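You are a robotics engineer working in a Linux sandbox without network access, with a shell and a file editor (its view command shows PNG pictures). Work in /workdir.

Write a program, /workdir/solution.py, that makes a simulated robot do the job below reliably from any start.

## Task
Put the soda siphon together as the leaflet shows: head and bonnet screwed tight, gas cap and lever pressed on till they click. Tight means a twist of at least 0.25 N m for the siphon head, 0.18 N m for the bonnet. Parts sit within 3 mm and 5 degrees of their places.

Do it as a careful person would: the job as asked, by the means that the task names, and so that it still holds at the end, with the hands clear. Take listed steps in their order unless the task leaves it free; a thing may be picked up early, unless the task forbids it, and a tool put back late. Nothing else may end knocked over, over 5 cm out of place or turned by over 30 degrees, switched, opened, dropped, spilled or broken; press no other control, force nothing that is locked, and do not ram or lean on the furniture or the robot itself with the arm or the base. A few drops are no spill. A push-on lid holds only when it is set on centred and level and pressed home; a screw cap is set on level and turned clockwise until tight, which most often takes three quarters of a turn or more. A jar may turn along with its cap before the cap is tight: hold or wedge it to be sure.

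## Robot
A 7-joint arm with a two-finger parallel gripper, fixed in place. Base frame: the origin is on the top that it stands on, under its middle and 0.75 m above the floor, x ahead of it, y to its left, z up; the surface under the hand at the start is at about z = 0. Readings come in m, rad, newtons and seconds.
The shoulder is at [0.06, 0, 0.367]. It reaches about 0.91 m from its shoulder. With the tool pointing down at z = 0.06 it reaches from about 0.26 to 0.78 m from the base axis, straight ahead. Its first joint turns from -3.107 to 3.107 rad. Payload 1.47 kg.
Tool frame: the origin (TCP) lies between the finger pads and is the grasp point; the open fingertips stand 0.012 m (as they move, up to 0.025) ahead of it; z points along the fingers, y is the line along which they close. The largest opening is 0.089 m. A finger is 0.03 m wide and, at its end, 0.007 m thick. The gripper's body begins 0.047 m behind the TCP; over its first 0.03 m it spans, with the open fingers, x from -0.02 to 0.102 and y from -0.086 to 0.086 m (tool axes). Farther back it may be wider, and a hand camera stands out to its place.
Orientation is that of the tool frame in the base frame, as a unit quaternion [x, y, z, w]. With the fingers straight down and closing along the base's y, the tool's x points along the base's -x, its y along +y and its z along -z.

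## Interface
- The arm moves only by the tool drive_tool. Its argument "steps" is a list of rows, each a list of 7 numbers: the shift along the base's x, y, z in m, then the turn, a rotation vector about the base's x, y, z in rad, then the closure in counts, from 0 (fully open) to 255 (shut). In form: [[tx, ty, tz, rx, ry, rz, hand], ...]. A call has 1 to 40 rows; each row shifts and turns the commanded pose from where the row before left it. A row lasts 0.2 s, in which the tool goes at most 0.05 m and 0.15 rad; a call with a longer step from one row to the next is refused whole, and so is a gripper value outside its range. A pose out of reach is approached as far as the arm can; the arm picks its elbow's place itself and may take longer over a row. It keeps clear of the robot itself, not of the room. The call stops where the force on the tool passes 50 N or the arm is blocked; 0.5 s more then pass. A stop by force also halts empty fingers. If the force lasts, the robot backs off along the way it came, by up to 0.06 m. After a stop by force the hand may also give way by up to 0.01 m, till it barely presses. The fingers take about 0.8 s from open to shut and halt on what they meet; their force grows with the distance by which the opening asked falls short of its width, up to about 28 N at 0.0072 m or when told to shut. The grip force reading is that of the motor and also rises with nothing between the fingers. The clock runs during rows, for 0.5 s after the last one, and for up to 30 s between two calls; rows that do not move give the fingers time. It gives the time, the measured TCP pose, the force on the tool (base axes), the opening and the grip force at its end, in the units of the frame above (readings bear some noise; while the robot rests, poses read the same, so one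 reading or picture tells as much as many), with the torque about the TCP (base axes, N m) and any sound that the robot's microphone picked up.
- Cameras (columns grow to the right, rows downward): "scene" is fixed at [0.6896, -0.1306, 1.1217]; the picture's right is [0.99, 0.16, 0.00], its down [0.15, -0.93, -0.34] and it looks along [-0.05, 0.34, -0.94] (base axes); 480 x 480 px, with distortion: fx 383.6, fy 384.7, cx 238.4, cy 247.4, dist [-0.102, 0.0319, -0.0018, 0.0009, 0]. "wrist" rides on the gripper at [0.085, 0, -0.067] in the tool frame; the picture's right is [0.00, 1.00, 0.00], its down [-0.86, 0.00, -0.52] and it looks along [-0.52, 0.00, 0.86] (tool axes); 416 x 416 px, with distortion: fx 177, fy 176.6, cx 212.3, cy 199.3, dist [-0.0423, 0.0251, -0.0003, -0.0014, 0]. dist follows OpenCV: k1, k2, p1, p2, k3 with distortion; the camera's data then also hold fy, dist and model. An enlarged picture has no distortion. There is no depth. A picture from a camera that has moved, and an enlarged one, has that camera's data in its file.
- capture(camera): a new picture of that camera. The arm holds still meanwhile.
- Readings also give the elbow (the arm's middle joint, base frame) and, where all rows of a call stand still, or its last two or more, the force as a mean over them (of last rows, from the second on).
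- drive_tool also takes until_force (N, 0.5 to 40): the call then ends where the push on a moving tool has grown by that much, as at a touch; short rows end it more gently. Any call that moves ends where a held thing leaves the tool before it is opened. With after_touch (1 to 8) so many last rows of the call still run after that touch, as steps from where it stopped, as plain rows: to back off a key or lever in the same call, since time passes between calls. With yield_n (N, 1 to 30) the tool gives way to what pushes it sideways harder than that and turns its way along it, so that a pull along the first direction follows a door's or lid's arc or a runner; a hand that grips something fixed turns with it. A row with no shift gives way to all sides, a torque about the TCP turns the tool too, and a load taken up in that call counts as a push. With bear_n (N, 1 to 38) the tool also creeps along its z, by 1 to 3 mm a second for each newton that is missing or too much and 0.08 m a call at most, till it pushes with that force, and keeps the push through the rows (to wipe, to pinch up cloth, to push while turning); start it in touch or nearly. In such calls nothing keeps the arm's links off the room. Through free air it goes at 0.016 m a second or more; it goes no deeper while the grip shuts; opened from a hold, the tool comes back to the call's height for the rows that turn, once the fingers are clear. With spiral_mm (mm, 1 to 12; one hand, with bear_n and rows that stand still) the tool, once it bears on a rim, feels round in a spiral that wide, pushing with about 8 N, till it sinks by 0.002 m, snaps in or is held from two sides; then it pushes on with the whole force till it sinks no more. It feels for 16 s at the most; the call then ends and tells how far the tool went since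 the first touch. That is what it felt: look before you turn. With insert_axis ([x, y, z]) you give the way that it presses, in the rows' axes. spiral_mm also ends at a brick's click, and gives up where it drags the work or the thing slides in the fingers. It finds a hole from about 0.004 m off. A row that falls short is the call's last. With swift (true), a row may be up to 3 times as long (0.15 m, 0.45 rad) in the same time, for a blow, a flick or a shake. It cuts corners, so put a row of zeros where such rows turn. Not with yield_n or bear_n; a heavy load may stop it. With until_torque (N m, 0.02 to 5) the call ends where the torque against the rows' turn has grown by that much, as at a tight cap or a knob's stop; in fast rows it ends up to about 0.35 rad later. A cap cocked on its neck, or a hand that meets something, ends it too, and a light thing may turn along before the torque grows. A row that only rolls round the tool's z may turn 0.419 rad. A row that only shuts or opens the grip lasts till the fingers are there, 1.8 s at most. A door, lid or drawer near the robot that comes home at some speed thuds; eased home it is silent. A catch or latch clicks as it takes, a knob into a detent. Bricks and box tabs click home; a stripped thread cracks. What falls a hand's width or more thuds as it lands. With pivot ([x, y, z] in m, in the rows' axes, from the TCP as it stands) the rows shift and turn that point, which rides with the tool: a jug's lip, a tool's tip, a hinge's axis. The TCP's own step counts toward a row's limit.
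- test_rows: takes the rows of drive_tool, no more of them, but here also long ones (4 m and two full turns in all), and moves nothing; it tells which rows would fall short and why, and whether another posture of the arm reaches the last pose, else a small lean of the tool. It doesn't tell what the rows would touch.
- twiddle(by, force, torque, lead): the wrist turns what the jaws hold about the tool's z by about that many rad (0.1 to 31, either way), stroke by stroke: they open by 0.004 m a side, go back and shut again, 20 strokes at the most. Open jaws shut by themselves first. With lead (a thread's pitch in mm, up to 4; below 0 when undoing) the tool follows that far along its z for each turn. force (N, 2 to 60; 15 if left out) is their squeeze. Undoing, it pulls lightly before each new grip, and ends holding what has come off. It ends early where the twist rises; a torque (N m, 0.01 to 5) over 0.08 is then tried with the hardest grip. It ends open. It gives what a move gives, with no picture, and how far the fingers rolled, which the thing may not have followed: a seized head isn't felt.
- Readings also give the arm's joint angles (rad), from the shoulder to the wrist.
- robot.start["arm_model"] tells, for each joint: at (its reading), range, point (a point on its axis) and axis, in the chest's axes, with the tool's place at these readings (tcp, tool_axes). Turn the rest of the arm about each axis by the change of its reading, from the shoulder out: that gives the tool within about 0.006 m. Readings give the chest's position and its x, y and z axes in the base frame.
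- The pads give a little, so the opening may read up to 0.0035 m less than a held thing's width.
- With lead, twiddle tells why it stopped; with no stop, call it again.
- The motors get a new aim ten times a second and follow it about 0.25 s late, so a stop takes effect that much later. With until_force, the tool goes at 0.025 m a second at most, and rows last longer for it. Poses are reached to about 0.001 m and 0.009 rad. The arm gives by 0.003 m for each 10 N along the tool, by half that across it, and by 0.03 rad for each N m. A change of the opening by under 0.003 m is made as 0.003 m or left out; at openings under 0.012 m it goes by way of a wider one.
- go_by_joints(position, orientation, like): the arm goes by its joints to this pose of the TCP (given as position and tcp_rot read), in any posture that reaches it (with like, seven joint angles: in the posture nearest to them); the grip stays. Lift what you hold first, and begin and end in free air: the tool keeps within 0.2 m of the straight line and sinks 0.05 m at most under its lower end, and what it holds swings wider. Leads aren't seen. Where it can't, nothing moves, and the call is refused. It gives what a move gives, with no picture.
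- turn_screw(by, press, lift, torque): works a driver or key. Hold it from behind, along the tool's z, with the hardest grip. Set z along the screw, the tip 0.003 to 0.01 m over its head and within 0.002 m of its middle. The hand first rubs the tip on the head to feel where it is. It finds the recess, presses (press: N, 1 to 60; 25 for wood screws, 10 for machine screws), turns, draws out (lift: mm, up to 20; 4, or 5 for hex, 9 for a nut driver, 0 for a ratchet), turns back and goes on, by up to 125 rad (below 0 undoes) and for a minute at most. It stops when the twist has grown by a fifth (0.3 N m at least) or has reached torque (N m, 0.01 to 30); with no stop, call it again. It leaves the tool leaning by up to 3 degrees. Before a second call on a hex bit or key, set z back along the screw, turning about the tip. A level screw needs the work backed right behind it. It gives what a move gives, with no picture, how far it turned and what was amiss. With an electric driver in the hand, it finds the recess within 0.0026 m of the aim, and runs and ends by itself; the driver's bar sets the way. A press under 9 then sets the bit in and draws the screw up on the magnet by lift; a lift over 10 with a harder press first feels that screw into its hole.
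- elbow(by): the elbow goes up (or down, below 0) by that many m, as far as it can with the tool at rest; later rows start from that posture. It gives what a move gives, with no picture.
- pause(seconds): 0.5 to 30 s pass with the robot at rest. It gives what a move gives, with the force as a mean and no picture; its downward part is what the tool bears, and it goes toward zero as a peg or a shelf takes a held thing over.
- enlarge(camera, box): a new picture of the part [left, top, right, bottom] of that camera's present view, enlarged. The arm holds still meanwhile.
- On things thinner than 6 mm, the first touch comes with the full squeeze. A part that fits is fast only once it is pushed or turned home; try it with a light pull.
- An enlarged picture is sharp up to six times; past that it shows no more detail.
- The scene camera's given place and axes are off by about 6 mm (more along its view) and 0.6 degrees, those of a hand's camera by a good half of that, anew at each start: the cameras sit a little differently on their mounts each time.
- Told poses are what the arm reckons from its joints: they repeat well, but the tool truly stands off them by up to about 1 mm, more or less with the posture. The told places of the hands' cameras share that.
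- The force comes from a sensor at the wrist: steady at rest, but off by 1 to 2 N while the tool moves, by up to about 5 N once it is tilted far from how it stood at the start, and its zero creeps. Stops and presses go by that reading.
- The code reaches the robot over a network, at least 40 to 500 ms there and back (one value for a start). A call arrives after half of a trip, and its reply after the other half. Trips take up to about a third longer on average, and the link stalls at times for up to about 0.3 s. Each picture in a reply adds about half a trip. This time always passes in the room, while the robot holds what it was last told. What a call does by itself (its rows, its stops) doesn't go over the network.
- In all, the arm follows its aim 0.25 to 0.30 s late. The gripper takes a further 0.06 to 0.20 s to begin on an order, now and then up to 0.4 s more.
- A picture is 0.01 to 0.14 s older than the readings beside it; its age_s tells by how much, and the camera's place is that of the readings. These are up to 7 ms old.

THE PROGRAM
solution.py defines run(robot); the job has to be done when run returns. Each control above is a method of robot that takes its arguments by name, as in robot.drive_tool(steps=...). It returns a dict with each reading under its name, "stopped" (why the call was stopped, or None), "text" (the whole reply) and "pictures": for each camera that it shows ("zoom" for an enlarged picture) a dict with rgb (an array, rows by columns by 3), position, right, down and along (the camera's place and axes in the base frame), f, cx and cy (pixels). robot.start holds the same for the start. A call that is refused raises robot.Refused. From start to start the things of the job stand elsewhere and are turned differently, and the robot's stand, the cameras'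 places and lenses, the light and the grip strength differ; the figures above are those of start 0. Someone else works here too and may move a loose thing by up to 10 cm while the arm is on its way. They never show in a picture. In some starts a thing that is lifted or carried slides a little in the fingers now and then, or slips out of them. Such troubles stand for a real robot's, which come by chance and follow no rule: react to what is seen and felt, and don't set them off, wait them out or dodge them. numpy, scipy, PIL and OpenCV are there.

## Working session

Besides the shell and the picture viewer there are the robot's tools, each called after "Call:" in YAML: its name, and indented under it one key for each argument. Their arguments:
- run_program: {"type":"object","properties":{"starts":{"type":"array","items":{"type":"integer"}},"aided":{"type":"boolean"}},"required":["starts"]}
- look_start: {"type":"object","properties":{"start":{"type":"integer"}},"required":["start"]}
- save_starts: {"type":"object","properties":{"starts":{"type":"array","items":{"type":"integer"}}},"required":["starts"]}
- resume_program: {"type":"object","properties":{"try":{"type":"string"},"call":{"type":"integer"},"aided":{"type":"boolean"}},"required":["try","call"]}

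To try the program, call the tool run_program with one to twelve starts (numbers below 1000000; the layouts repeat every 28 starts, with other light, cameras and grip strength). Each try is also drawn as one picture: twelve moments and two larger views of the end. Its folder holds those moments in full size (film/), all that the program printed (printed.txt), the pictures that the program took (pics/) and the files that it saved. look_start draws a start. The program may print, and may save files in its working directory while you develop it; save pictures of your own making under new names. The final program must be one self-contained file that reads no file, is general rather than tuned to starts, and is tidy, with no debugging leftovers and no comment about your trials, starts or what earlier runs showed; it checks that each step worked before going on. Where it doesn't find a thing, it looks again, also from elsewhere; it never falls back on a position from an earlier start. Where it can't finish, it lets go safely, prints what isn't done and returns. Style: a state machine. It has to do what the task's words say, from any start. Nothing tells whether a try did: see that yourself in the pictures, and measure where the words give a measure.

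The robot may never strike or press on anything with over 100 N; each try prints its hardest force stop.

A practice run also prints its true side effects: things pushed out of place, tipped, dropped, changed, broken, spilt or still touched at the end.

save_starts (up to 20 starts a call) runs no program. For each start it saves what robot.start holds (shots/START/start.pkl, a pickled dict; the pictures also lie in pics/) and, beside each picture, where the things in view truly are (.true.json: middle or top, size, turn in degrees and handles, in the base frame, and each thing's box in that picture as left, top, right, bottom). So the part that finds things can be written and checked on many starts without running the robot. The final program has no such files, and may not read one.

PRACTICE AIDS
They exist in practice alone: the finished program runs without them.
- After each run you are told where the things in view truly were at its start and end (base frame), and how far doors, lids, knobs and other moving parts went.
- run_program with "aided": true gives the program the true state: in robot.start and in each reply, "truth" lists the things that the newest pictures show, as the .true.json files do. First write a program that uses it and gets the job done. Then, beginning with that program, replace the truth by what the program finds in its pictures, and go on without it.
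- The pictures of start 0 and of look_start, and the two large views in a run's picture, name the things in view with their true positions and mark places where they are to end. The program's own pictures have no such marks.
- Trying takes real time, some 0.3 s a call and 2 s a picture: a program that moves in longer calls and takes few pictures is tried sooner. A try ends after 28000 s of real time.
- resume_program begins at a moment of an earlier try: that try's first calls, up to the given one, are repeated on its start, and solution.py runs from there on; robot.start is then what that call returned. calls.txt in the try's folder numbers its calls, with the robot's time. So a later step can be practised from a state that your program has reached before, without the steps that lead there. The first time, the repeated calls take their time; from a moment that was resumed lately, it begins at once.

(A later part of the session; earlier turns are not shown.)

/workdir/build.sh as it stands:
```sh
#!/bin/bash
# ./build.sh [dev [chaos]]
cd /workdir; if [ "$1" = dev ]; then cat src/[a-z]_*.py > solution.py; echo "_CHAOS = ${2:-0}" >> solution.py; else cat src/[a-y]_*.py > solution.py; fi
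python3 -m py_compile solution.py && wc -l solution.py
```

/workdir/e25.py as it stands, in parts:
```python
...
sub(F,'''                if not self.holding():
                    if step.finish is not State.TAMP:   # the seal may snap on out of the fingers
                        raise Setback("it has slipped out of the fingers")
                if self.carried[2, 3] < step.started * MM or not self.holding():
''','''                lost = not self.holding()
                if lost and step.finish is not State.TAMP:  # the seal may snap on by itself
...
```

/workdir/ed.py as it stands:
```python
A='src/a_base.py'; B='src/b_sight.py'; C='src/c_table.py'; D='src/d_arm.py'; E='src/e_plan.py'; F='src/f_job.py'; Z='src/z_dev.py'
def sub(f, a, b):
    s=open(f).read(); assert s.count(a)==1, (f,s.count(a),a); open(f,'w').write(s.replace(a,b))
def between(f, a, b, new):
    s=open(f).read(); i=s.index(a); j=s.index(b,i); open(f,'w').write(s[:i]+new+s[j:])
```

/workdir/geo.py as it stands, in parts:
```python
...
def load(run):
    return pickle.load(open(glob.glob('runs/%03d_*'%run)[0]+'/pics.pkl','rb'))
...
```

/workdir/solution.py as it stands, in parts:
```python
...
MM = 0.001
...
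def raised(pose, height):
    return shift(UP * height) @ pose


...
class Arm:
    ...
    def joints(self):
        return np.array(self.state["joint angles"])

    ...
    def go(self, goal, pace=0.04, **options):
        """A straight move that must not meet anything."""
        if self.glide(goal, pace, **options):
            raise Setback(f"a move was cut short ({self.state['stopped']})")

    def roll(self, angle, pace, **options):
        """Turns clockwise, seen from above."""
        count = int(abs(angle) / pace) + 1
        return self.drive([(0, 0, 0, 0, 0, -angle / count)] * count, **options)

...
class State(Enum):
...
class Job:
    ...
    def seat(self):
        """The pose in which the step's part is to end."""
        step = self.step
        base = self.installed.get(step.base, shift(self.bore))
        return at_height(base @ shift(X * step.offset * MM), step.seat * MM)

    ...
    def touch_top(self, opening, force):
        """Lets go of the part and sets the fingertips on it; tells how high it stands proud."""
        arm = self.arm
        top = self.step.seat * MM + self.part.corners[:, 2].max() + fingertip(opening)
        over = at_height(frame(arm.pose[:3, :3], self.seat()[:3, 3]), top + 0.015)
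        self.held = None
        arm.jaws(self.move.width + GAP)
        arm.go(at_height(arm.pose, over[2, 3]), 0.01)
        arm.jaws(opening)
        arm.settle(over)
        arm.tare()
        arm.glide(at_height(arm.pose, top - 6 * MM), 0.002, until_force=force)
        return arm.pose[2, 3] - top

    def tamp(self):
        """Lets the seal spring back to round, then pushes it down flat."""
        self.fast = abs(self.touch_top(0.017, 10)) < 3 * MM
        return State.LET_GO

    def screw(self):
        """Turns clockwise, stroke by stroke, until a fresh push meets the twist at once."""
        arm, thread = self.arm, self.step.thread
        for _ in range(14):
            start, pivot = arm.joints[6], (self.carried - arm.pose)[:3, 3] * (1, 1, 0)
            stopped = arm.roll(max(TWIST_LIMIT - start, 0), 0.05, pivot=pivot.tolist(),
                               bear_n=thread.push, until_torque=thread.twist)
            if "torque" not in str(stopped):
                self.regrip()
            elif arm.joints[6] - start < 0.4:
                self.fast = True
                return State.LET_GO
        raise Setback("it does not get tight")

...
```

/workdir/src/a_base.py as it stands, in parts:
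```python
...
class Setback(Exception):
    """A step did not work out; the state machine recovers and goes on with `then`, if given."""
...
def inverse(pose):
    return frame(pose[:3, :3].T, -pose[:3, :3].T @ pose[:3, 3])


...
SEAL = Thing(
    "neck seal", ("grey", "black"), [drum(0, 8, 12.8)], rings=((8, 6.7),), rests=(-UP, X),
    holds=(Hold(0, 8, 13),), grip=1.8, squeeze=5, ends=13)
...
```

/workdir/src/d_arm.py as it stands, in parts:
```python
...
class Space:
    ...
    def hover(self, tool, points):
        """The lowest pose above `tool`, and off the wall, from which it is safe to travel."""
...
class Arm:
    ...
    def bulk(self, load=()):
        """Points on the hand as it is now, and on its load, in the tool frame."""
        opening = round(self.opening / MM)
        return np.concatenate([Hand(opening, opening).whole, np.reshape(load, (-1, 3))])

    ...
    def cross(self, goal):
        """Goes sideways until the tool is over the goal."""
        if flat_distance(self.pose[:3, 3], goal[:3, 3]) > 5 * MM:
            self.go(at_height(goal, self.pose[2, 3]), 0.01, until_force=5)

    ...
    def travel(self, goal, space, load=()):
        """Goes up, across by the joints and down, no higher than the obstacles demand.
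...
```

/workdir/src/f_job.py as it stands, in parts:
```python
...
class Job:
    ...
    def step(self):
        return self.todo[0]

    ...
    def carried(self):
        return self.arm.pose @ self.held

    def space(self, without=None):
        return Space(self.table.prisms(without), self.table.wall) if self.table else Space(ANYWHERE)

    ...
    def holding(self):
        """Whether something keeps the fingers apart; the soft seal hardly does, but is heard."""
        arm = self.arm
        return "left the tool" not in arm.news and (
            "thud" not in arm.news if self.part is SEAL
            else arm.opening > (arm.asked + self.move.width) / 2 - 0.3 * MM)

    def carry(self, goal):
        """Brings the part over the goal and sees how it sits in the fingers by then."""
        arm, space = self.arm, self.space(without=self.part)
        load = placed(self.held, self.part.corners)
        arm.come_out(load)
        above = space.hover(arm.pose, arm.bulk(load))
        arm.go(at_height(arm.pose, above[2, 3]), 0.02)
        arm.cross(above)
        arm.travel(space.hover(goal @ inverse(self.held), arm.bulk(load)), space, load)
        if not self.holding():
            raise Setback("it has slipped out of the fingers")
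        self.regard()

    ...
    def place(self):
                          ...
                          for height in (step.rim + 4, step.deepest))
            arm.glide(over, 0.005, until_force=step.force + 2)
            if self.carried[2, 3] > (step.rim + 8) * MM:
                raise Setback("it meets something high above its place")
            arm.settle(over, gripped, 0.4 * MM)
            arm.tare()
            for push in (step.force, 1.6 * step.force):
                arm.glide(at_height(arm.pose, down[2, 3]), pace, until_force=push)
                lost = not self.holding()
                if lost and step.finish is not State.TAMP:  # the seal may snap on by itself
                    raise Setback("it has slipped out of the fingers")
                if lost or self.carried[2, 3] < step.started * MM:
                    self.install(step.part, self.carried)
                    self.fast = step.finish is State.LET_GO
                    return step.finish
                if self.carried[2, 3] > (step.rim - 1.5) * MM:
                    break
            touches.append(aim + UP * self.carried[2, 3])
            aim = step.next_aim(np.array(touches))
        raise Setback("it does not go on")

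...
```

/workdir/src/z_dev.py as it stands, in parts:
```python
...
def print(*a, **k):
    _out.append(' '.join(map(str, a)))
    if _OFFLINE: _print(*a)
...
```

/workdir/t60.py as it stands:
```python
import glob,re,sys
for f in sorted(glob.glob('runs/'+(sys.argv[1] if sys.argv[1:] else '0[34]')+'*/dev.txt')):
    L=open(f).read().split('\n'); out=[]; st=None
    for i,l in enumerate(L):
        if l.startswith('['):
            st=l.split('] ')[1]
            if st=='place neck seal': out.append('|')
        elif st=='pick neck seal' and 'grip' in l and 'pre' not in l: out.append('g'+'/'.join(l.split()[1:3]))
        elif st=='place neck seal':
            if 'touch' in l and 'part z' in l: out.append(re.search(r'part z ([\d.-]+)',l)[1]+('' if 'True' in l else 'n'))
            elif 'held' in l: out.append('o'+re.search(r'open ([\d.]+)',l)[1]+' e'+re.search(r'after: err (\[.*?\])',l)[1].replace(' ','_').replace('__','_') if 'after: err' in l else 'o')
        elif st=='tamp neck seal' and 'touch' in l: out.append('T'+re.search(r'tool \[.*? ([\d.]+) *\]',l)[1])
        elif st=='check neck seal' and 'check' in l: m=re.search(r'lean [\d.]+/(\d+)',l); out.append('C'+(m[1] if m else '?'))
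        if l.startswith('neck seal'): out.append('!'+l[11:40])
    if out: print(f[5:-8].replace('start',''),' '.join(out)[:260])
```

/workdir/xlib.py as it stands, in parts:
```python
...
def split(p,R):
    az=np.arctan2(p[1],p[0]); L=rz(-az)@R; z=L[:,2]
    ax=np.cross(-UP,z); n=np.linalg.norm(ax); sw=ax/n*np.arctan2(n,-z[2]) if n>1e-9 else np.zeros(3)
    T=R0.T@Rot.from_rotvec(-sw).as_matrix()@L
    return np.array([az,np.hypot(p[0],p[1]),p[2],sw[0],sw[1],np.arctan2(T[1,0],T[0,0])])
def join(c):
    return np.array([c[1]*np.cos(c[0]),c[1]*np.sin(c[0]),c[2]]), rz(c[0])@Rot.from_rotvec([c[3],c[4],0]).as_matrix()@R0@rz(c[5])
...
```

```bash
cd /workdir; python3 t60.py 055; grep -n "neck seal" -A 100 runs/055_start113/dev.txt | sed -n '/locate neck seal/,$p' | cut -c1-190
```

```text
055_111 g23.1/5.4 | o22.8 e[_0.6_0.6_-0.2] 185.8 T206.8 C0
055_113 g23.2/6.3 | o23.2 e[_0.1_0.6_-0.1] 183.8 T216.4 C21 !CHECK: it is not home; off by g26.8/16.2 g23.2/6.6 | o23.2 e[_1.4_-0.5_-1.1] 185.2 T208.6 C50
055_47 g22.4/6.5 | o22.4 e[-0.2_0.8_-0.2] 184.2 T207. C0
055_96 g22.6/4.9 | o22.6 e[-0.6_0.2_-0.2] 184.4 T207. C0
21:[92 t=188] locate neck seal
22-    located sup 0.84  err [0.4 0.6 0. ] lean 0.1/0
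23:[98 t=199] plan neck seal
24-    tilt 0>0 width 26.0 final True goal [ 449.9 -295.6  174. ]
25:[98 t=199] pick neck seal
26-    pre-grasp sup 0.87 moved [-0.   0.3 -0.1] err [ 0.3  1.  -0.1] lean 0.1/0
27-    grip 23.2 6.3 F [-0.4  1.1  2.7]
28:[105 t=212] place neck seal
29-    held sups [0.6, 0.61, 0.58, 0.58] open 23.2 moved [-0.1  0.2 -0.1] before: err [0.2 0.5 0. ] lean 0.2/0 after: err [ 0.1  0.6 -0.1] lean 0.2/0
30-    touch True part z 183.8 tool [ 450.6 -296.4  211.3] F [-0.2  0.  -0.3]
31:[113 t=225] tamp neck seal
32-    touch True  tool [ 450.9 -295.8  216.4] F [-0.5  0.7  1.1]
33:[123 t=239] let_go neck seal
34:[125 t=242] check neck seal
35:    check neck seal sup 0.45 moved [-0.4  0.5  3. ] yaw 0.1 err [-0.8  0.9 -4. ] lean 0.0/21
36:neck seal, CHECK: it is not home; off by [ 0.3 -0.5  3. ] mm
37:[131 t=253] recover neck seal
38:[131 t=253] plan neck seal
39-    tilt 0>0 width 26.0 final False goal [ 297.6 -447.1    0. ]
40:[131 t=253] pick neck seal
41-    grip 26.8 16.2 F [ 0.4  0.2 -0.5]
42:[137 t=270] set_down neck seal
43-    held sups [0.52, 0.53, 0.44, 0.44] open 26.8 moved [ 0.1 -0.2  0.7] before: err [-0.2  0.4 -4.2] lean 0.2/21 after: err [-0.1  0.2 -3.5] lean 0.2/21
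44-    touch True part z 0.8 tool [ 297.2 -446.5   27.4] F [0.1 0.4 0.2]
45:[146 t=289] locate neck seal
46-    located sup 0.83  err [-0.2  0.2  0. ] lean 0.1/0
47:[152 t=298] plan neck seal
48-    tilt 0>0 width 26.0 final True goal [ 449.9 -295.6  174. ]
49:[152 t=298] pick neck seal
50-    pre-grasp sup 0.86 moved [ 0.3 -0.4 -0.1] err [ 0.1 -0.2 -0. ] lean 0.1/0
51-    grip 23.2 6.6 F [0.1 0.  0.3]
52:[160 t=317] place neck seal
53-    held sups [0.58, 0.69, 0.56, 0.58] open 23.2 moved [-0.2 -0.1 -1.7] before: err [ 1.6 -0.5  0.6] lean 0.1/0 after: err [ 1.4 -0.5 -1.1] lean 0.2/0
54-    touch True part z 185.2 tool [ 449.8 -297.5  214. ] F [0.  0.  0.6]
55:[168 t=333] tamp neck seal
56-    touch True  tool [ 449.9 -296.8  208.6] F [ 0.  -0.3  0.8]
57:[174 t=343] let_go neck seal
58:[176 t=346] check neck seal
59:    check neck seal sup 0.43 moved [1.4 0.6 1.1] yaw -0.1 err [ 2.5  2.  -6.9] lean 0.0/50
60-Not done: siphon head, valve spring, valve pin, bonnet, gas cap, soda lever
61-calls 182 t=356 cpu 47
```

```bash
cd /workdir && python3 - <<'EOF'
import glob,re,collections
d=collections.defaultdict(list)
for f in sorted(glob.glob('runs/0[2-5]*/dev.txt')):
    if int(f[5:8])<29: continue
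    st=None
    for l in open(f):
        if l.startswith('['): st=l.split('] ')[1].strip()
        m=re.match(r'    check (.*) sup ([\d.]+) moved (\[.*?\]).*?(lean [\d.]+/(\d+))?\s*(yaw.*)?$',l)
        if m and st=='check '+m[1]: d[m[1]].append((float(m[2]),f[5:-8],m[5],m[3]))
for k,v in d.items():
    v.sort(); print(k,len(v),'median',v[len(v)//2][0]); 
    for x in v[:(32 if k=='neck seal' else 7)]: print('   ',x)
EOF
```

```text
riser tube 113 median 0.84
    (0.7, '038_start89', None, '[ 0.6 -0.2  0.6]')
    (0.72, '037_start79', None, '[-0.7  0.1  0.5]')
    (0.72, '043_start104', None, '[ 0.5 -1.1  0.2]')
    (0.73, '031_start33', None, '[-1.  -0.   0.1]')
    (0.74, '033_start33', None, '[-0.4  0.7  0.5]')
    (0.75, '030_start22', None, '[0.  0.3 0.4]')
    (0.75, '033_start52', None, '[-0.4 -0.4  0. ]')
neck seal 110 median 0.84
    (0.29, '033_start52', None, '[-0.9  0.6  0.5]')
    (0.41, '049_start31', None, '[-0.1  0.2  1.7]')
    (0.43, '055_start113', None, '[1.4 0.6 1.1]')
    (0.45, '055_start113', None, '[-0.4  0.5  3. ]')
    (0.49, '034_start60', None, '[-1.1 -0.1 -6. ]')
    (0.49, '039_start53', None, '[-0.5 -0.5 -5.8]')
    (0.5, '029_start37', None, '[-0.6 -0.2 -6.1]')
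    (0.51, '031_start29', None, '[-0.1  0.3 -6.4]')
    (0.57, '029_start41', None, '[-0.4  0.4  1. ]')
    (0.57, '038_start89', None, '[0.1 0.2 0.4]')
    (0.61, '043_start104', None, '[0.6 0.7 0.7]')
    (0.61, '049_start113', None, '[-0.2  0.7 -6.6]')
    (0.62, '034_start52', None, '[-0.8 -0.1  0.5]')
    (0.66, '031_start31', None, '[-0.2  0.4  1.1]')
    (0.69, '029_start36', None, '[ 0.3 -0.1  1.3]')
    (0.71, '030_start20', None, '[-0.1 -0.   0.8]')
    (0.71, '043_start59', None, '[-0.4 -0.   6. ]')
    (0.73, '029_start46', None, '[0.5 0.6 0.3]')
    (0.73, '031_start45', None, '[-0.5 -0.5  0.5]')
    (0.75, '033_start45', None, '[0.9 0.5 1. ]')
    (0.77, '036_start74', None, '[0.1 0.1 0.9]')
    (0.77, '043_start53', None, '[-0.4 -0.2  0.6]')
    (0.78, '029_start34', None, '[ 0.3 -0.3  0.5]')
    (0.79, '043_start79', None, '[0.3 0.4 0.3]')
    (0.8, '029_start28', None, '[0.2 0.  0.6]')
    (0.8, '029_start38', None, '[-0.1 -0.2  0.8]')
    (0.8, '031_start42', None, '[-0.1  0.2  0.5]')
    (0.8, '034_start53', None, '[-0.1 -0.3  0.7]')
    (0.8, '034_start60', None, '[0.4 0.  0.5]')
    (0.8, '043_start101', None, '[0.3 0.2 0.3]')
    (0.81, '037_start79', None, '[0.2 0.3 0.4]')
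    (0.81, '038_start96', None, '[0.1 0.3 0.5]')
siphon head 92 median 0.78
    (0.36, '038_start95', None, '[-0.8  0.1  3.9]')
    (0.52, '031_start45', None, '[-1.5 -0.1  0.4]')
    (0.53, '038_start89', None, '[-1.8  1.3  1.1]')
    (0.61, '030_start22', None, '[0.5 1.3 1. ]')
    (0.62, '033_start33', None, '[-1.7  0.9  0.9]')
    (0.64, '043_start79', None, '[-1.5 -0.6  0.9]')
    (0.65, '037_start79', None, '[-1.7  0.3  1.3]')
valve spring 89 median 0.74
    (0.61, '029_start41', None, '[-0.   0.4  1.2]')
    (0.61, '043_start79', None, '[0.  0.4 1.1]')
    (0.62, '029_start37', None, '[-0.3  0.   0.6]')
    (0.63, '037_start79', None, '[0.8 0.5 0.7]')
    (0.64, '029_start38', None, '[-0.2  0.4  0.4]')
    (0.65, '036_start75', None, '[ 0.1  0.1 -0.2]')
    (0.66, '031_start54', None, '[0.7 0.6 0.1]')
valve pin 89 median 0.95
    (0.79, '043_start104', None, '[-0.2  0.3 -0.8]')
    (0.84, '036_start75', None, '[-0.5 -0.4 -0.2]')
    (0.85, '030_start20', None, '[ 0.1 -0.6  0. ]')
    (0.88, '029_start34', None, '[-0.3 -0.1  0.2]')
    (0.88, '043_start79', None, '[ 0.1 -0.1  0.5]')
    (0.89, '038_start95', None, '[0.1 0.3 0.1]')
    (0.9, '030_start22', None, '[-0.7  0.1  0.8]')
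bonnet 90 median 0.9
    (0.55, '038_start89', None, '[-2.2 -0.1  0.6]')
    (0.68, '030_start22', None, '[-0.9  0.2  0.6]')
    (0.69, '037_start79', None, '[-0.5 -1.   0.4]')
    (0.71, '043_start79', None, '[-0.3 -0.8  0.3]')
    (0.72, '043_start104', None, '[-0.8 -0.6 -1.1]')
    (0.75, '036_start79', None, '[-0.3 -0.4  0.6]')
    (0.77, '036_start76', None, '[-1.3 -1.1  0.2]')
gas cap 89 median 0.95
    (0.26, '039_start80', None, '[-0.6  1.6  1.9]')
    (0.28, '039_start80', None, '[-1.5 -0.6  0.2]')
    (0.76, '043_start104', None, '[0.1 0.4 0.1]')
    (0.83, '036_start74', None, '[-1.1  0.4  0.7]')
    (0.85, '034_start52', None, '[-0.2  0.4 -0. ]')
    (0.88, '043_start53', None, '[-0.7  0.2  0.3]')
    (0.89, '034_start60', None, '[1.2 0.9 0.1]')
soda lever 88 median 0.88
    (0.2, '038_start91', None, '[-0.1 -1.4 -2.2]')
    (0.28, '038_start90', None, '[-1.4  0.4 -0.6]')
    (0.55, '043_start104', None, '[ 1.6 -2.4 -0.8]')
    (0.59, '034_start52', None, '[ 0.4 -1.4 -0.6]')
    (0.65, '038_start89', None, '[1.4 3.3 0.8]')
    (0.69, '034_start53', None, '[ 0.4 -1.  -0.4]')
    (0.72, '039_start97', None, '[ 1.  -1.3 -0.2]')
```

```bash
cd /workdir && cat > e26.py <<'EOF'
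from ed import *
between(F,'''    def tamp(self):''','''    def screw(self):''','''    def tamp(self):
        """Pushes the seal down flat; twice and crosswise, as the fingers may straddle a tilt."""
        arm = self.arm
        proud = self.touch_top(0.017, 10)
        arm.go(raised(arm.pose, 0.018), 0.01)
        arm.roll(-np.copysign(np.pi / 2, arm.joints[6]), 0.4)
        self.fast = max(abs(proud), abs(self.touch_top(0.017, 10))) < 3 * MM
        return State.LET_GO

''')
sub(F,'self.seat()[:3, 3]), top + 0.015)','self.seat()[:3, 3]), top + 0.018)')
EOF
python3 e26.py; ./build.sh dev; echo "_STOP_AFTER = 2; TRIES = 10; _COCK = 3" >> solution.py
```

```text
2058 solution.py
```

Call:
run_program:
  starts: [113,100,59,31,52,89]
  aided: true

```text
start 113: the program ran to its end; ended at 936 s after 524 calls; force stops 0; side effects: none; picture: runs/056_start113/film.png
truly, at the start (base frame, m): riser tube middle [0.69, -0.371, 0.101], turned -164.0 degrees; neck seal middle [0.372, -0.443, 0.004], turned -144.0 degrees; valve spring middle [0.723, -0.232, 0.011], turned 90.0 degrees; valve pin middle [0.342, -0.18, 0.021], turned -112.0 degrees; siphon head middle [0.271, -0.337, 0.02], turned 83.0 degrees; bonnet middle [0.42, -0.17, 0.014], turned 51.0 degrees; gas cap middle [0.448, -0.064, 0.008], turned 107.0 degrees; soda lever middle [0.091, -0.306, 0.02], turned -136.0 degrees; leaflet middle [0.133, -0.608, 0.133], turned -178.0 degrees; siphon bottle middle [0.45, -0.295, 0.088], turned 180.0 degrees
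truly, at the end (base frame, m): riser tube middle [0.45, -0.295, 0.104], turned -153.0 degrees; neck seal middle [0.447, -0.293, 0.185], turned -133.0 degrees; valve spring middle [0.723, -0.232, 0.011], turned 90.0 degrees; valve pin middle [0.342, -0.18, 0.021], turned -112.0 degrees; siphon head middle [0.271, -0.337, 0.02], turned 83.0 degrees; bonnet middle [0.42, -0.17, 0.014], turned 51.0 degrees; gas cap middle [0.448, -0.064, 0.008], turned 107.0 degrees; soda lever middle [0.091, -0.306, 0.02], turned -136.0 degrees; siphon bottle middle [0.45, -0.295, 0.088], turned -180.0 degrees; peg board middle [0.633, -0.372, 0.084], turned -164.0 degrees
neck seal, CHECK: it is not home; off by [ 0.4 -0.5  1. ] mm
neck seal, CHECK: it is not home; off by [ 0.1 -0.7  0.4] mm
neck seal, SET_DOWN: a move was cut short (the held thing left the tool; the commanded pose is now the measure
neck seal, PLACE: a move was cut short (the held thing left the tool; the commanded pose is now the measured o
neck seal, CHECK: it is not home; off by [-2.8 -1.1  1.3] mm
neck seal, LOCATE: it is not where it was seen
neck seal, LOCATE: it is not where it was seen
neck seal, SURVEY: it is not to be seen
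Not done: neck seal, siphon head, valve spring, valve pin, bonnet, gas cap, soda lever
calls 524 t=935 cpu 170

start 100: the program ran to its end; ended at 434 s after 266 calls; force stops 0; side effects: none; picture: runs/056_start100/film.png
truly, at the start (base frame, m): riser tube middle [0.197, 0.18, 0.101], turned 30.0 degrees; neck seal middle [0.46, 0.377, 0.004], turned -3.0 degrees; valve spring middle [0.316, 0.196, 0.025], turned -65.0 degrees; valve pin middle [0.378, 0.182, 0.021], turned 50.0 degrees; siphon head middle [0.826, 0.14, 0.02], turned -95.0 degrees; bonnet middle [0.501, 0.09, 0.014], turned -49.0 degrees; gas cap middle [0.693, 0.052, 0.008], turned 41.0 degrees; soda lever middle [0.702, 0.255, 0.02], turned -69.0 degrees; siphon bottle middle [0.5, 0.245, 0.088], turned 0.0 degrees; peg board middle [0.252, 0.195, 0.084], turned 30.0 degrees
truly, at the end (base frame, m): riser tube middle [0.5, 0.244, 0.104], turned -57.0 degrees; neck seal middle [0.499, 0.244, 0.178], turned 44.0 degrees; valve spring middle [0.315, 0.196, 0.025], turned -65.0 degrees; valve pin middle [0.378, 0.182, 0.021], turned 50.0 degrees; siphon head middle [0.826, 0.14, 0.02], turned -95.0 degrees; bonnet middle [0.501, 0.09, 0.014], turned -49.0 degrees; gas cap middle [0.693, 0.052, 0.008], turned 41.0 degrees; soda lever middle [0.702, 0.255, 0.02], turned -69.0 degrees; siphon bottle middle [0.5, 0.245, 0.088], turned 0.0 degrees; peg board middle [0.252, 0.195, 0.084], turned 31.0 degrees
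neck seal, CHECK: it is not home; off by [ 0.7 -0.9  1.6] mm
neck seal, CHECK: it is not home; off by [-0.5 -0.7 -3.3] mm
neck seal, CHECK: it is not in its place
Not done: siphon head, valve spring, valve pin, bonnet, gas cap, soda lever
calls 266 t=434 cpu 72

start 59: the program ran to its end; ended at 375 s after 196 calls; force stops 0; side effects: none; picture: runs/056_start59/film.png
truly, at the start (base frame, m): riser tube middle [0.256, 0.459, 0.101], turned -6.0 degrees; neck seal middle [0.499, 0.179, 0.004], turned 87.0 degrees; valve spring middle [0.456, 0.197, 0.011], turned 117.0 degrees; valve pin middle [0.335, 0.212, 0.021], turned -61.0 degrees; siphon head middle [0.643, 0.377, 0.02], turned 133.0 degrees; bonnet middle [0.589, 0.176, 0.014], turned 131.0 degrees; gas cap middle [0.57, 0.231, 0.008], turned 82.0 degrees; soda lever middle [0.735, 0.252, 0.02], turned 65.0 degrees; siphon bottle middle [0.45, 0.295, 0.088], turned 0.0 degrees
truly, at the end (base frame, m): riser tube middle [0.45, 0.295, 0.104], turned 3.0 degrees; neck seal middle [0.45, 0.294, 0.178], turned -164.0 degrees; valve spring middle [0.456, 0.197, 0.011], turned 117.0 degrees; valve pin middle [0.335, 0.212, 0.021], turned -61.0 degrees; siphon head middle [0.643, 0.377, 0.02], turned 133.0 degrees; bonnet middle [0.589, 0.176, 0.014], turned 131.0 degrees; gas cap middle [0.57, 0.231, 0.008], turned 82.0 degrees; soda lever middle [0.735, 0.252, 0.02], turned 65.0 degrees; siphon bottle middle [0.45, 0.295, 0.088], turned 0.0 degrees; peg board middle [0.309, 0.439, 0.084], turned -6.0 degrees
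neck seal, CHECK: it is not home; off by [-0.6  0.5  0.6] mm
Not done: siphon head, valve spring, valve pin, bonnet, gas cap, soda lever
calls 196 t=375 cpu 46

start 31: the program ran to its end; ended at 516 s after 322 calls; force stops 0; side effects: none; picture: runs/056_start31/film.png
truly, at the start (base frame, m): riser tube middle [0.256, 0.459, 0.101], turned -6.0 degrees; neck seal middle [0.499, 0.179, 0.004], turned 87.0 degrees; valve spring middle [0.456, 0.197, 0.011], turned 117.0 degrees; valve pin middle [0.335, 0.212, 0.021], turned -62.0 degrees; siphon head middle [0.643, 0.377, 0.02], turned 133.0 degrees; bonnet middle [0.589, 0.176, 0.014], turned 131.0 degrees; gas cap middle [0.57, 0.231, 0.008], turned 82.0 degrees; soda lever middle [0.735, 0.252, 0.02], turned 65.0 degrees; peg board middle [0.309, 0.439, 0.084], turned -6.0 degrees; siphon bottle middle [0.45, 0.295, 0.088], turned 0.0 degrees; gas cartridge box middle [0.03, 0.645, 0.036], turned 6.0 degrees
truly, at the end (base frame, m): riser tube middle [0.45, 0.295, 0.104], turned 3.0 degrees; neck seal middle [0.45, 0.295, 0.178], turned 45.0 degrees; valve spring middle [0.456, 0.197, 0.011], turned 117.0 degrees; valve pin middle [0.335, 0.212, 0.021], turned -62.0 degrees; siphon head middle [0.643, 0.377, 0.02], turned 133.0 degrees; bonnet middle [0.589, 0.176, 0.014], turned 131.0 degrees; gas cap middle [0.57, 0.231, 0.008], turned 82.0 degrees; soda lever middle [0.735, 0.252, 0.02], turned 65.0 degrees; siphon bottle middle [0.45, 0.295, 0.088], turned 0.0 degrees; peg board middle [0.309, 0.439, 0.084], turned -6.0 degrees
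neck seal, CHECK: it is not home; off by [ 0.8 -1.   1.1] mm
neck seal, CHECK: it is not home; off by [1.5 1.4 3.8] mm
neck seal, CHECK: it is not home; off by [-0.2  1.4  2.3] mm
Not done: siphon head, valve spring, valve pin, bonnet, gas cap, soda lever
calls 322 t=516 cpu 57

start 52: the program ran to its end; ended at 779 s after 448 calls; force stops 0; side effects: none; picture: runs/056_start52/film.png
truly, at the start (base frame, m): riser tube middle [0.247, 0.271, 0.101], turned -14.0 degrees; neck seal middle [0.329, 0.121, 0.004], turned 147.0 degrees; valve spring middle [0.133, 0.244, 0.011], turned -14.0 degrees; valve pin middle [0.639, 0.114, 0.021], turned 119.0 degrees; siphon head middle [0.698, 0.272, 0.02], turned 78.0 degrees; bonnet middle [0.807, 0.172, 0.014], turned 99.0 degrees; gas cap middle [0.587, -0.01, 0.008], turned 155.0 degrees; soda lever middle [0.809, 0.312, 0.02], turned 68.0 degrees; gas cartridge box middle [0.08, 0.595, 0.036], turned 6.0 degrees; peg board middle [0.297, 0.244, 0.084], turned -14.0 degrees
truly, at the end (base frame, m): riser tube middle [0.5, 0.245, 0.104], turned -112.0 degrees; neck seal middle [0.5, 0.245, 0.178], turned 47.0 degrees; valve spring middle [0.384, 0.441, 0.011], turned 86.0 degrees; valve pin middle [0.639, 0.114, 0.021], turned 119.0 degrees; siphon head middle [0.698, 0.272, 0.02], turned 78.0 degrees; bonnet middle [0.807, 0.172, 0.014], turned 99.0 degrees; gas cap middle [0.587, -0.01, 0.008], turned 155.0 degrees; soda lever middle [0.247, 0.433, 0.02], turned -90.0 degrees; siphon bottle middle [0.5, 0.245, 0.088], turned 0.0 degrees; peg board middle [0.296, 0.243, 0.084], turned -14.0 degrees; leaflet middle [0.808, 0.514, 0.133], turned 5.0 degrees
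valve spring, LOCATE: it is not where it was seen
riser tube, PLACE: it has slipped out of the fingers
neck seal, CHECK: it is not home; off by [0.9 0.6 0.2] mm
neck seal, PICK: it has been moved
neck seal, LOCATE: it is not where it was seen
neck seal, CHECK: it is not home; off by [ 0.5 -0.1  0.9] mm
neck seal, CHECK: it is not home; off by [1.1 0.6 0.7] mm
Not done: siphon head, valve spring, valve pin, bonnet, gas cap, soda lever
calls 448 t=778 cpu 109

start 89: the program ran to its end; ended at 542 s after 295 calls; force stops 0; side effects: none; picture: runs/056_start89/film.png
truly, at the start (base frame, m): riser tube middle [0.291, 0.119, 0.101], turned 31.0 degrees; neck seal middle [0.357, 0.287, 0.004], turned -110.0 degrees; valve spring middle [0.655, 0.035, 0.011], turned -103.0 degrees; valve pin middle [0.619, 0.05, 0.021], turned -75.0 degrees; siphon head middle [0.615, 0.322, 0.02], turned 99.0 degrees; bonnet middle [0.482, 0.129, 0.014], turned 43.0 degrees; gas cap middle [0.53, 0.034, 0.008], turned -109.0 degrees; soda lever middle [0.736, 0.349, 0.02], turned -30.0 degrees; peg board middle [0.346, 0.134, 0.084], turned 31.0 degrees; siphon bottle middle [0.6, 0.195, 0.088], turned 0.0 degrees
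truly, at the end (base frame, m): riser tube middle [0.599, 0.195, 0.104], turned -31.0 degrees; neck seal middle [0.599, 0.195, 0.178], turned -142.0 degrees; valve spring middle [0.655, 0.035, 0.011], turned -103.0 degrees; valve pin middle [0.619, 0.05, 0.021], turned -75.0 degrees; siphon head middle [0.615, 0.322, 0.02], turned 99.0 degrees; bonnet middle [0.482, 0.129, 0.014], turned 43.0 degrees; gas cap middle [0.53, 0.034, 0.008], turned -109.0 degrees; soda lever middle [0.597, -0.082, 0.017], turned 120.0 degrees; siphon bottle middle [0.6, 0.195, 0.088], turned 0.0 degrees; peg board middle [0.345, 0.134, 0.084], turned 31.0 degrees; leaflet middle [0.796, 0.534, 0.133], turned 1.0 degrees
soda lever, SET_DOWN: a move was cut short (the held thing left the tool; the commanded pose is now the measur
soda lever, SET_DOWN: a move was cut short (stopped in row 4: the held thing left the tool; the commanded pose
Not done: siphon head, valve spring, valve pin, bonnet, gas cap, soda lever
calls 295 t=542 cpu 209
```

```bash
cd /workdir; python3 - <<'EOF'
import re
s=open('t60.py').read().replace('[:260]','[:700]'); exec(s.replace("sys.argv[1] if sys.argv[1:] else '0[34]'","'056'"))
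EOF
sed -n '/locate neck seal/,$p' runs/056_start113/dev.txt | cut -c1-175 | tail -n +28
```

```text
056_100 g23.2/5.9 | o22.8 e[_0.4_-0.9_-0.5] 184.8 T215.5 T213.9 C23 !CHECK: it is not home; off by g25.2/12.7 g21.2/0.2 | o21.2 e[_75.7_-186.7_215.5] 170.5n T201.2 T201.1 C0 !CHECK: it is not home; off by C0 !CHECK: it is not in its place g22.8/5.6 | o22.8 e[-0.3_-1.3_-1.3] 172.3n T204.6 T204.7 C0
056_113 g22.8/6.0 | o22.8 e[0.2_0.1_1._] 185.7 T213.4 T218.2 C37 !CHECK: it is not home; off by g23.6/5.0 g22.0/5.4 g22.8/7.1 | o22.8 e[_0.4_-0.3_0.1] 185.1 T215.1 T206.9 C180 !CHECK: it is not home; off by g25.2/13.2 !SET_DOWN: a move was cut shor g22.8/4.9 g22.0/5.0 | o !PLACE: a move was cut short ( C135 !CHECK: it is not home; off by g20.8/4.8 !LOCATE: it is not where it wa !LOCATE: it is not where it wa !SURVEY: it is not to be seen
056_31 g23.2/4.1 | o23.2 e[_0.4_0.4_-0.8] 183.7 T217.6 T218.4 C19 !CHECK: it is not home; off by g27.0/14.7 g22.8/3.5 | o22.8 e[_0.7_-0.5_-0.6] 184.8 T213. T217.2 C24 !CHECK: it is not home; off by g25.1/9.8 g22.8/5.7 | o22.8 e[_0.1_-0.1_-1.1] 184.9 T214.6 T218.5 C32 !CHECK: it is not home; off by g25.1/8.7 g22.8/4.8 | o22.8 e[0.3_0.4_0.3] 183.2 176.3n T207.2 T207.1 C0
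056_52 g23.0/4.9 | o22.0 e[1._0.4_4.2] 188.4 T212.9 T207.1 C0 !CHECK: it is not home; off by g25.2/11.0 !PICK: it has been moved !LOCATE: it is not where it wa g22.7/5.7 | o22.7 e[-0.4_0.1_-0.9] 184.0 T210.6 T207. C0 !CHECK: it is not home; off by g25.6/10.7 g22.7/5.8 | o22.7 e[-0.__0.2_-0.9] 184.4 T215.7 T207. C0 !CHECK: it is not home; off by g24.8/8.3 g22.7/3.9 | o22.3 e[1.4_0.8_0.7] 174.2n T206.9 T207.3 C0
056_59 g22.6/5.1 | o22.6 e[_0._-0.3_-0.2] 184.5 T216.8 T207.3 C0 !CHECK: it is not home; off by g25.7/12.5 g22.6/3.7 | o22.6 e[_0._-0.4_-0.1] 173.1n T207.4 T207.2 C0
056_89 g22.2/3.4 | o22.2 e[0.3_0.1_1.2] 174.6 T207.7 T207.4 C0
    located sup 0.75  err [-0.7  0.5  0.8] lean 89.4/90
[154 t=309] plan neck seal
    tilt 29>60 width 26.0 final False goal [535.7   4.9   9. ]
[154 t=309] pick neck seal
    pre-grasp sup 0.98 moved [ 0.2 -0.3 -0.2] err [-0.5  0.2  0.7] lean 89.4/90
    grip 22.0 5.4 F [ 0.  -0.2 -0.2]
[162 t=324] set_down neck seal
    held sups [0.72, 0.7, 0.59, 0.46] open 22.0 moved [ 0.6 -0.  -0. ] before: err [-1.4  0.2 -0.7] lean 0.2/179 after: err [-0.8  0.1 -0.7] lean 0.2/179
    touch True part z 6.1 tool [515.9   5.   25.4] F [-0.9 -0.2  0.1]
[174 t=343] locate neck seal
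    located sup 0.86  err [-0.6  0.1  0. ] lean 0.1/180
[184 t=360] plan neck seal
    tilt 0>0 width 26.0 final True goal [ 450.3 -295.3  174. ]
[184 t=360] pick neck seal
    pre-grasp sup 0.92 moved [0.2 0.3 0. ] err [-0.4  0.4  0. ] lean 0.1/180
    grip 22.8 7.1 F [-0.5 -0.4 -0.2]
[192 t=372] place neck seal
    held sups [0.54, 0.54, 0.59, 0.49] open 22.8 moved [-0.3 -0.3  0.3] before: err [ 0.6 -0.  -0.2] lean 0.1/180 after: err [ 0.4 -0.3  0.1] lean 0.1/180
    touch True part z 185.1 tool [ 449.4 -295.1  212. ] F [-0.3  0.2  0.1]
[201 t=390] tamp neck seal
    touch True  tool [ 450.4 -295.1  215.1] F [0.4 0.1 0.4]
    roll 1.57 q7 0.035  F [-0.3  0.1  0.7] T [0.0, -0.04, -0.01] 
    touch True  tool [ 450.7 -295.3  206.9] F [ 0.2 -0.2  0.5]
[215 t=413] let_go neck seal
[217 t=416] check neck seal
    check neck seal sup 0.85 moved [ 1.3 -0.2  0.4] yaw 0.1 err [0.3 0.1 0.4] lean 0.0/180
neck seal, CHECK: it is not home; off by [ 0.1 -0.7  0.4] mm
[223 t=428] recover neck seal
[223 t=428] plan neck seal
    tilt 0>0 width 26.0 final False goal [ 579.7 -101.1    0. ]
[223 t=428] pick neck seal
    grip 25.2 13.2 F [ 0.  -0.1  0. ]
[229 t=444] set_down neck seal
neck seal, SET_DOWN: a move was cut short (the held thing left the tool; the commanded pose is now the measured one)
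[232 t=450] recover neck seal
[235 t=454] survey neck seal
    neck seal [ 569.8 -139.4] e1 | siphon head [ 271.4 -337.4] e1 | valve spring [ 722.3 -230.6] e2 | valve pin [ 341.  -180.3] e1 | bonnet [ 419.  -170.2] e1 | gas cap [446.1
[252 t=472] locate neck seal
    located sup 0.86  err [-0.4  0.2  0. ] lean 0.1/180
[258 t=507] plan neck seal
    tilt 0>0 width 26.0 final False goal [603.7 -13.1   0. ]
[258 t=507] pick neck seal
    pre-grasp sup 0.89 moved [0.1 0.1 0. ] err [-0.4  0.3  0. ] lean 0.0/180
    grip 22.8 4.9 F [ 0.2 -0.1  0.2]
[265 t=519] set_down neck seal
    held sups [0.62, 0.62, 0.55, 0.42] open 22.8 moved [-0.2  0.3  0.1] before: err [-0.3  0.3  0.1] lean 0.2/180 after: err [-0.5  0.6  0.2] lean 0.2/180
    touch True part z 0.2 tool [604.9 -13.7  26.9] F [ 0.2 -0.4  0. ]
[273 t=533] locate neck seal
    located sup 0.88  err [-1.   0.1  0. ] lean 0.1/180
[279 t=544] plan neck seal
    tilt 0>0 width 26.0 final True goal [ 450.3 -295.3  174. ]
[279 t=544] pick neck seal
    pre-grasp sup 0.89 moved [0.1 0.1 0. ] err [-0.8  0.2  0. ] lean 0.0/180
    grip 22.0 5.0 F [ 0.1 -0.2  0.4]
[286 t=561] place neck seal
neck seal, PLACE: a move was cut short (the held thing left the tool; the commanded pose is now the measured one)
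[289 t=569] recover neck seal
[292 t=573] check neck seal
    check neck seal sup 0.41 moved [-0.4 -1.   1.3] yaw -0.0 err [ 0.5 -2.4 -6.7] lean 0.0/135
neck seal, CHECK: it is not home; off by [-2.8 -1.1  1.3] mm
[298 t=583] recover neck seal
[298 t=583] plan neck seal
    tilt 0>0 width 26.0 final False goal [603.7 -13.1   0. ]
[298 t=583] pick neck seal
    grip 20.8 4.8 F [-1.4  0.4  0.3]
[305 t=601] set_down neck seal
    held sups [0.15, 0.13, 0.1, 0.11] open 22.0 moved [0. 0. 0.] before: err [ 157.1  280.2 -154.1] lean 0.2/134 after: err [ 157.1  280.2 -154.1] lean 0.2/134
    touch True part z -2.9 tool [603.7 -13.   25.1] F [-0.2  0.1  0.2]
[315 t=617] locate neck seal
    located sup 0.00  err [-447.  293. -181.] lean 0.0/134
neck seal, LOCATE: it is not where it was seen
[321 t=629] recover neck seal
[321 t=629] survey neck seal
    neck seal [ 401.5 -490.8] e203 | siphon head [ 270.9 -337.4] e0 | valve spring [ 722.5 -230.6] e2 | valve pin [ 340.8 -180.1] e1 | bonnet [ 418.9 -169.9] e1 | gas cap [445
[419 t=767] locate neck seal
    located sup 0.00  err [-447.  293. -181.] lean 0.0/134
neck seal, LOCATE: it is not where it was seen
[425 t=780] recover neck seal
[425 t=780] survey neck seal
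    neck seal NONE | siphon head [ 271.  -337.4] e0 | valve spring [ 722.9 -230.5] e2 | valve pin [ 340.9 -180.3] e1 | bonnet [ 418.9 -170.1] e1 | gas cap [446. -64.] e2 | sod
neck seal, SURVEY: it is not to be seen
[524 t=935] recover neck seal
Not done: neck seal, siphon head, valve spring, valve pin, bonnet, gas cap, soda lever
calls 524 t=935 cpu 170
```

```bash
cd /workdir && python3 - <<'EOF'
import pickle,glob,numpy as np
for run in ('056_start113','056_start100','056_start31','056_start52','056_start89','056_start59','055_start96','055_start47'):
    st,log=pickle.load(open(f'runs/{run}/log.pkl','rb'))
    cl=None; out=[]; seq=[]
    for i,(n,k,r) in enumerate(log):
        if n=='drive_tool': cl=k['steps'][-1][6]
        if isinstance(r,dict) and cl and abs(88.8*(1-cl/255)-21)<.1: seq.append(f"{r['opening']*1000:.1f}/{r['grip_force']:.1f}"+('L' if 'left' in str(r['stopped']) else ''))
        elif seq: print(run,i,' '.join(seq[:16])); seq=[]
EOF
```

```text
Traceback (most recent call last):
  File "<stdin>", line 7, in <module>
KeyError: 'opening'
```

```bash
cd /workdir && python3 - <<'EOF'
import pickle,glob,numpy as np
for run in ('056_start113','056_start100','056_start31','056_start52','056_start89','056_start59','055_start96','055_start47'):
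    st,log=pickle.load(open(f'runs/{run}/log.pkl','rb'))
    cl=None; out=[]; seq=[]
    for i,(n,k,r) in enumerate(log):
        if n=='enlarge': continue
        if n=='drive_tool': cl=k['steps'][-1][6]
        if isinstance(r,dict) and cl and abs(88.8*(1-cl/255)-21)<.1: seq.append(f"{r['opening']*1000:.1f}/{r['grip_force']:.1f}"+('L' if 'left' in str(r['stopped']) else ''))
        elif seq: print(run[9:],i,' '.join(seq[:12])); seq=[]
EOF
```

```text
113 111 22.8/6.0 22.8/6.0 22.8/5.4 22.8/5.9 22.8/6.1 22.8/6.0 22.8/5.2 22.8/5.2 22.4/5.6
113 145 23.6/5.4 23.6/5.0 23.6/4.7 23.6/4.8 23.6/5.1 23.6/5.1 22.4/2.3
113 171 22.0/5.1 22.0/5.4 22.0/4.8 22.0/4.8 22.0/5.0 22.0/4.8 22.0/5.1 22.0/5.3 22.0/5.7 22.0/5.3
113 201 22.8/7.5 22.8/7.1 22.8/7.4 22.8/6.5 22.8/6.9 22.8/7.2 22.8/7.4 22.8/7.7 22.8/7.0 25.6/13.5
113 232 25.2/13.5 25.2/13.2 25.2/13.2 25.2/13.5 20.4/0.1L
113 270 22.8/4.6 22.8/4.9 22.8/4.4 22.8/5.3 22.8/5.1 22.8/4.7
113 289 22.0/4.9 22.0/5.0 22.0/4.6 22.0/5.4 20.0/0.0L
113 312 20.8/5.0 20.8/4.8 20.0/2.8 22.0/0.0 22.0/0.1 22.0/0.0 22.0/0.1 22.0/0.0
100 115 23.2/6.1 23.2/5.9 22.8/6.8 22.8/6.6 22.8/6.4 22.8/6.6 22.8/7.3 22.8/7.2 22.8/6.9
100 151 25.2/12.9 25.2/12.7 25.2/14.0 25.2/13.1 25.2/13.6 25.2/13.4 25.2/13.6
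100 175 21.2/0.0 21.2/0.2 21.2/0.0 21.2/0.1 21.2/0.2 21.2/0.1 21.2/0.0 21.2/0.0 21.2/0.0
100 243 22.8/5.4 22.8/5.6 22.8/5.7 22.8/5.3 22.8/5.5 22.8/5.6 22.8/5.3 22.8/5.6 22.8/5.2 22.8/5.7 22.8/5.8 22.8/5.6
31 118 23.2/4.4 23.2/4.1 23.2/4.3 23.2/4.3 23.2/3.6 23.2/4.0 23.2/4.0 23.2/4.1 23.2/4.3 23.2/4.5 23.2/4.2 23.2/4.4
31 152 27.0/13.7 27.0/14.7 27.0/14.2 27.0/14.2 27.0/14.3 27.0/13.5 27.0/14.0 27.0/14.1
31 176 22.8/4.2 22.8/3.5 22.8/4.4 22.8/3.7 22.8/4.5 22.8/4.1 22.8/4.3 22.8/4.2 22.8/4.3
31 213 25.1/10.2 25.1/9.8 25.1/9.9 25.1/10.2 25.1/9.9 25.1/9.8 25.1/9.7 25.1/10.1 25.1/10.3
31 237 22.8/4.9 22.8/5.7 22.8/4.6 22.8/4.4 22.8/5.4 22.8/5.7 22.8/5.5 22.8/5.0 22.8/5.3
31 271 25.1/9.1 25.1/8.7 25.1/9.0 25.1/9.3 25.1/8.5 25.1/9.4 25.1/8.6 25.1/9.1
31 299 22.8/5.0 22.8/4.8 22.8/5.0 22.8/5.4 22.8/4.6 22.8/5.0 22.8/5.8 22.8/5.4 22.8/4.9 22.8/4.8 25.5/10.9 25.8/12.2
52 210 23.0/4.7 23.0/4.9 23.0/4.0 23.0/4.3 22.0/4.0 22.0/4.1 22.0/3.8 22.0/3.8 22.0/3.8 22.0/4.4
52 247 25.2/11.5 25.2/11.0 25.2/10.9 25.2/11.0 25.2/11.0 25.2/10.9 25.2/10.8 25.2/11.0 25.2/11.1 25.2/11.1
52 304 22.7/5.7 22.7/5.7 22.7/5.6 22.7/5.6 22.7/5.8 22.7/5.2 22.7/5.4 22.7/5.5 22.7/5.6 22.7/5.8
52 343 25.6/9.9 25.6/10.7 25.6/10.3 25.6/10.5 25.6/10.8 25.6/10.3 25.6/9.9 25.6/10.5 25.6/10.2
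52 367 22.7/5.8 22.7/5.8 22.7/5.4 22.7/5.6 22.7/6.0 22.7/5.2 22.7/5.9 22.7/5.9 25.2/11.5
52 402 24.8/8.3 24.8/8.3 24.8/8.7 24.8/8.2 24.8/8.8 24.8/8.0 24.8/8.3 24.8/8.4
52 427 22.7/3.9 22.7/3.9 22.7/3.8 22.7/4.3 22.3/3.3 22.3/3.3 22.3/3.9 22.3/3.1 24.1/7.8
89 274 22.2/3.4 22.2/3.4 22.2/2.7 22.2/3.0 22.2/3.1 22.2/3.8 22.2/3.1 22.2/3.1 22.2/3.1 22.2/2.9 22.2/3.0 22.2/2.9
59 113 22.6/4.8 22.6/5.1 22.6/5.2 22.6/5.0 22.6/5.1 22.6/4.4 22.6/5.2 22.6/4.3 22.6/5.1 22.6/4.5 22.6/4.7 22.6/4.8
59 150 25.7/12.7 25.7/12.5 25.7/12.9 25.7/12.9 25.7/12.5 25.7/13.0 25.7/12.9 25.7/12.9
59 175 22.6/4.1 22.6/3.7 22.6/4.2 22.6/4.1 22.6/4.0 22.6/4.3 22.6/4.2 22.6/4.1 22.6/4.5 25.4/12.6
96 110 22.6/4.4 22.6/4.9 22.6/5.0 22.6/4.8 22.6/5.3 22.6/4.8 22.6/5.1 22.6/4.7 22.6/4.9 22.6/4.9 25.0/12.1
47 149 23.2/4.3 22.4/6.5 22.4/6.5 22.4/6.5 22.4/6.4 22.4/6.6 22.4/6.5 22.4/6.2 22.4/7.2 22.4/6.5 22.4/6.7 22.4/6.9
```

```bash
cd /workdir && cat > e27.py <<'EOF'
from ed import *
between(F,'''    def tamp(self):''','''    def screw(self):''','''    def tamp(self):
        """Pushes the seal down until it feels flat both ways; the fingers may straddle a tilt."""
        arm, flat = self.arm, False
        for _ in range(4):
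            before, flat = flat, abs(self.touch_top(0.017, 10)) < 3 * MM
            self.fast = before and flat
            if self.fast:
                break
            arm.go(raised(arm.pose, 0.018), 0.01)
            arm.roll(-np.copysign(np.pi / 2, arm.joints[6]), 0.4)
        return State.LET_GO

''')
between(F,'''        """Whether something keeps the fingers apart; the soft''','''    def carry(self, goal):''','''        """Whether something keeps the fingers apart; the soft seal hardly does, but is felt."""
        arm = self.arm
        return "left the tool" not in arm.news and (
            arm.state["grip_force"] > 1.2 if self.part is SEAL
            else arm.opening > (arm.asked + self.move.width) / 2 - 0.3 * MM)

    def mind_hold(self):
        if not self.holding():
            raise Setback("it has slipped out of the fingers")

''')
sub(F,'''        arm.cross(above)
        arm.travel(space.hover(goal @ inverse(self.held), arm.bulk(load)), space, load)
        if not self.holding():
            raise Setback("it has slipped out of the fingers")
''','''        self.mind_hold()
        arm.cross(above)
        arm.travel(space.hover(goal @ inverse(self.held), arm.bulk(load)), space, load)
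        self.mind_hold()
''')
sub(F,'''                lost = not self.holding()
                if lost and step.finish is not State.TAMP:  # the seal may snap on by itself
                    raise Setback("it has slipped out of the fingers")
                if lost or self.carried[2, 3] < step.started * MM:
''','''                if step.finish is not State.TAMP:   # the seal may snap on out of the fingers
                    self.mind_hold()
                if self.carried[2, 3] < step.started * MM or not self.holding():
''')
EOF
python3 e27.py; cat t41.py; python3 t41.py 04 | tail -50
```

```text
import pickle,glob,re,sys,numpy as np
np.set_printoptions(precision=0,suppress=True,linewidth=170)
n=0
for d in sorted(sum((glob.glob(f'runs/{a}_start*') for a in sys.argv[1:]),[])):
    try: s,L=pickle.load(open(d+'/log.pkl','rb'))
    except Exception: continue
    txt=open(d+'/dev.txt').read(); n+=1
    st=[(int(a),b,c) for a,b,c in re.findall(r'^\[(\d+) t=\d+\] (\w+) (.*)$',txt,re.M)]
    if 'CHAOS' in txt: continue
    for i,(nm,k,r) in enumerate(L):
        if isinstance(r,tuple): continue
        if 'left the tool' in str(r.get('stopped')) or 'thud' in str(r.get('heard')):
            a,state,part=[x for x in st if x[0]<=i][-1]
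            if state in('press','tamp','let_go') : continue
            m=re.findall(r'\[%d t=\d+\] %s.*\n(?:.*\n)*?.*?%s \[(.*?)\]'%(a,state,part),txt)
            tr=[t for _,_,rr in L[i:i+12] if not isinstance(rr,tuple) for t in rr.get('truth') or [] if t['name']==part]
            end=np.array(tr[-1]['centre'])*1000 if tr else None
            p=np.array(r['position'])*1000
            print(d[5:],i+1,nm[:5],state,part,'tool',p,'heard',r.get('heard'),'->',end,'' if end is None else round(np.hypot(*(end-p)[:2])))
print(n)
0
```

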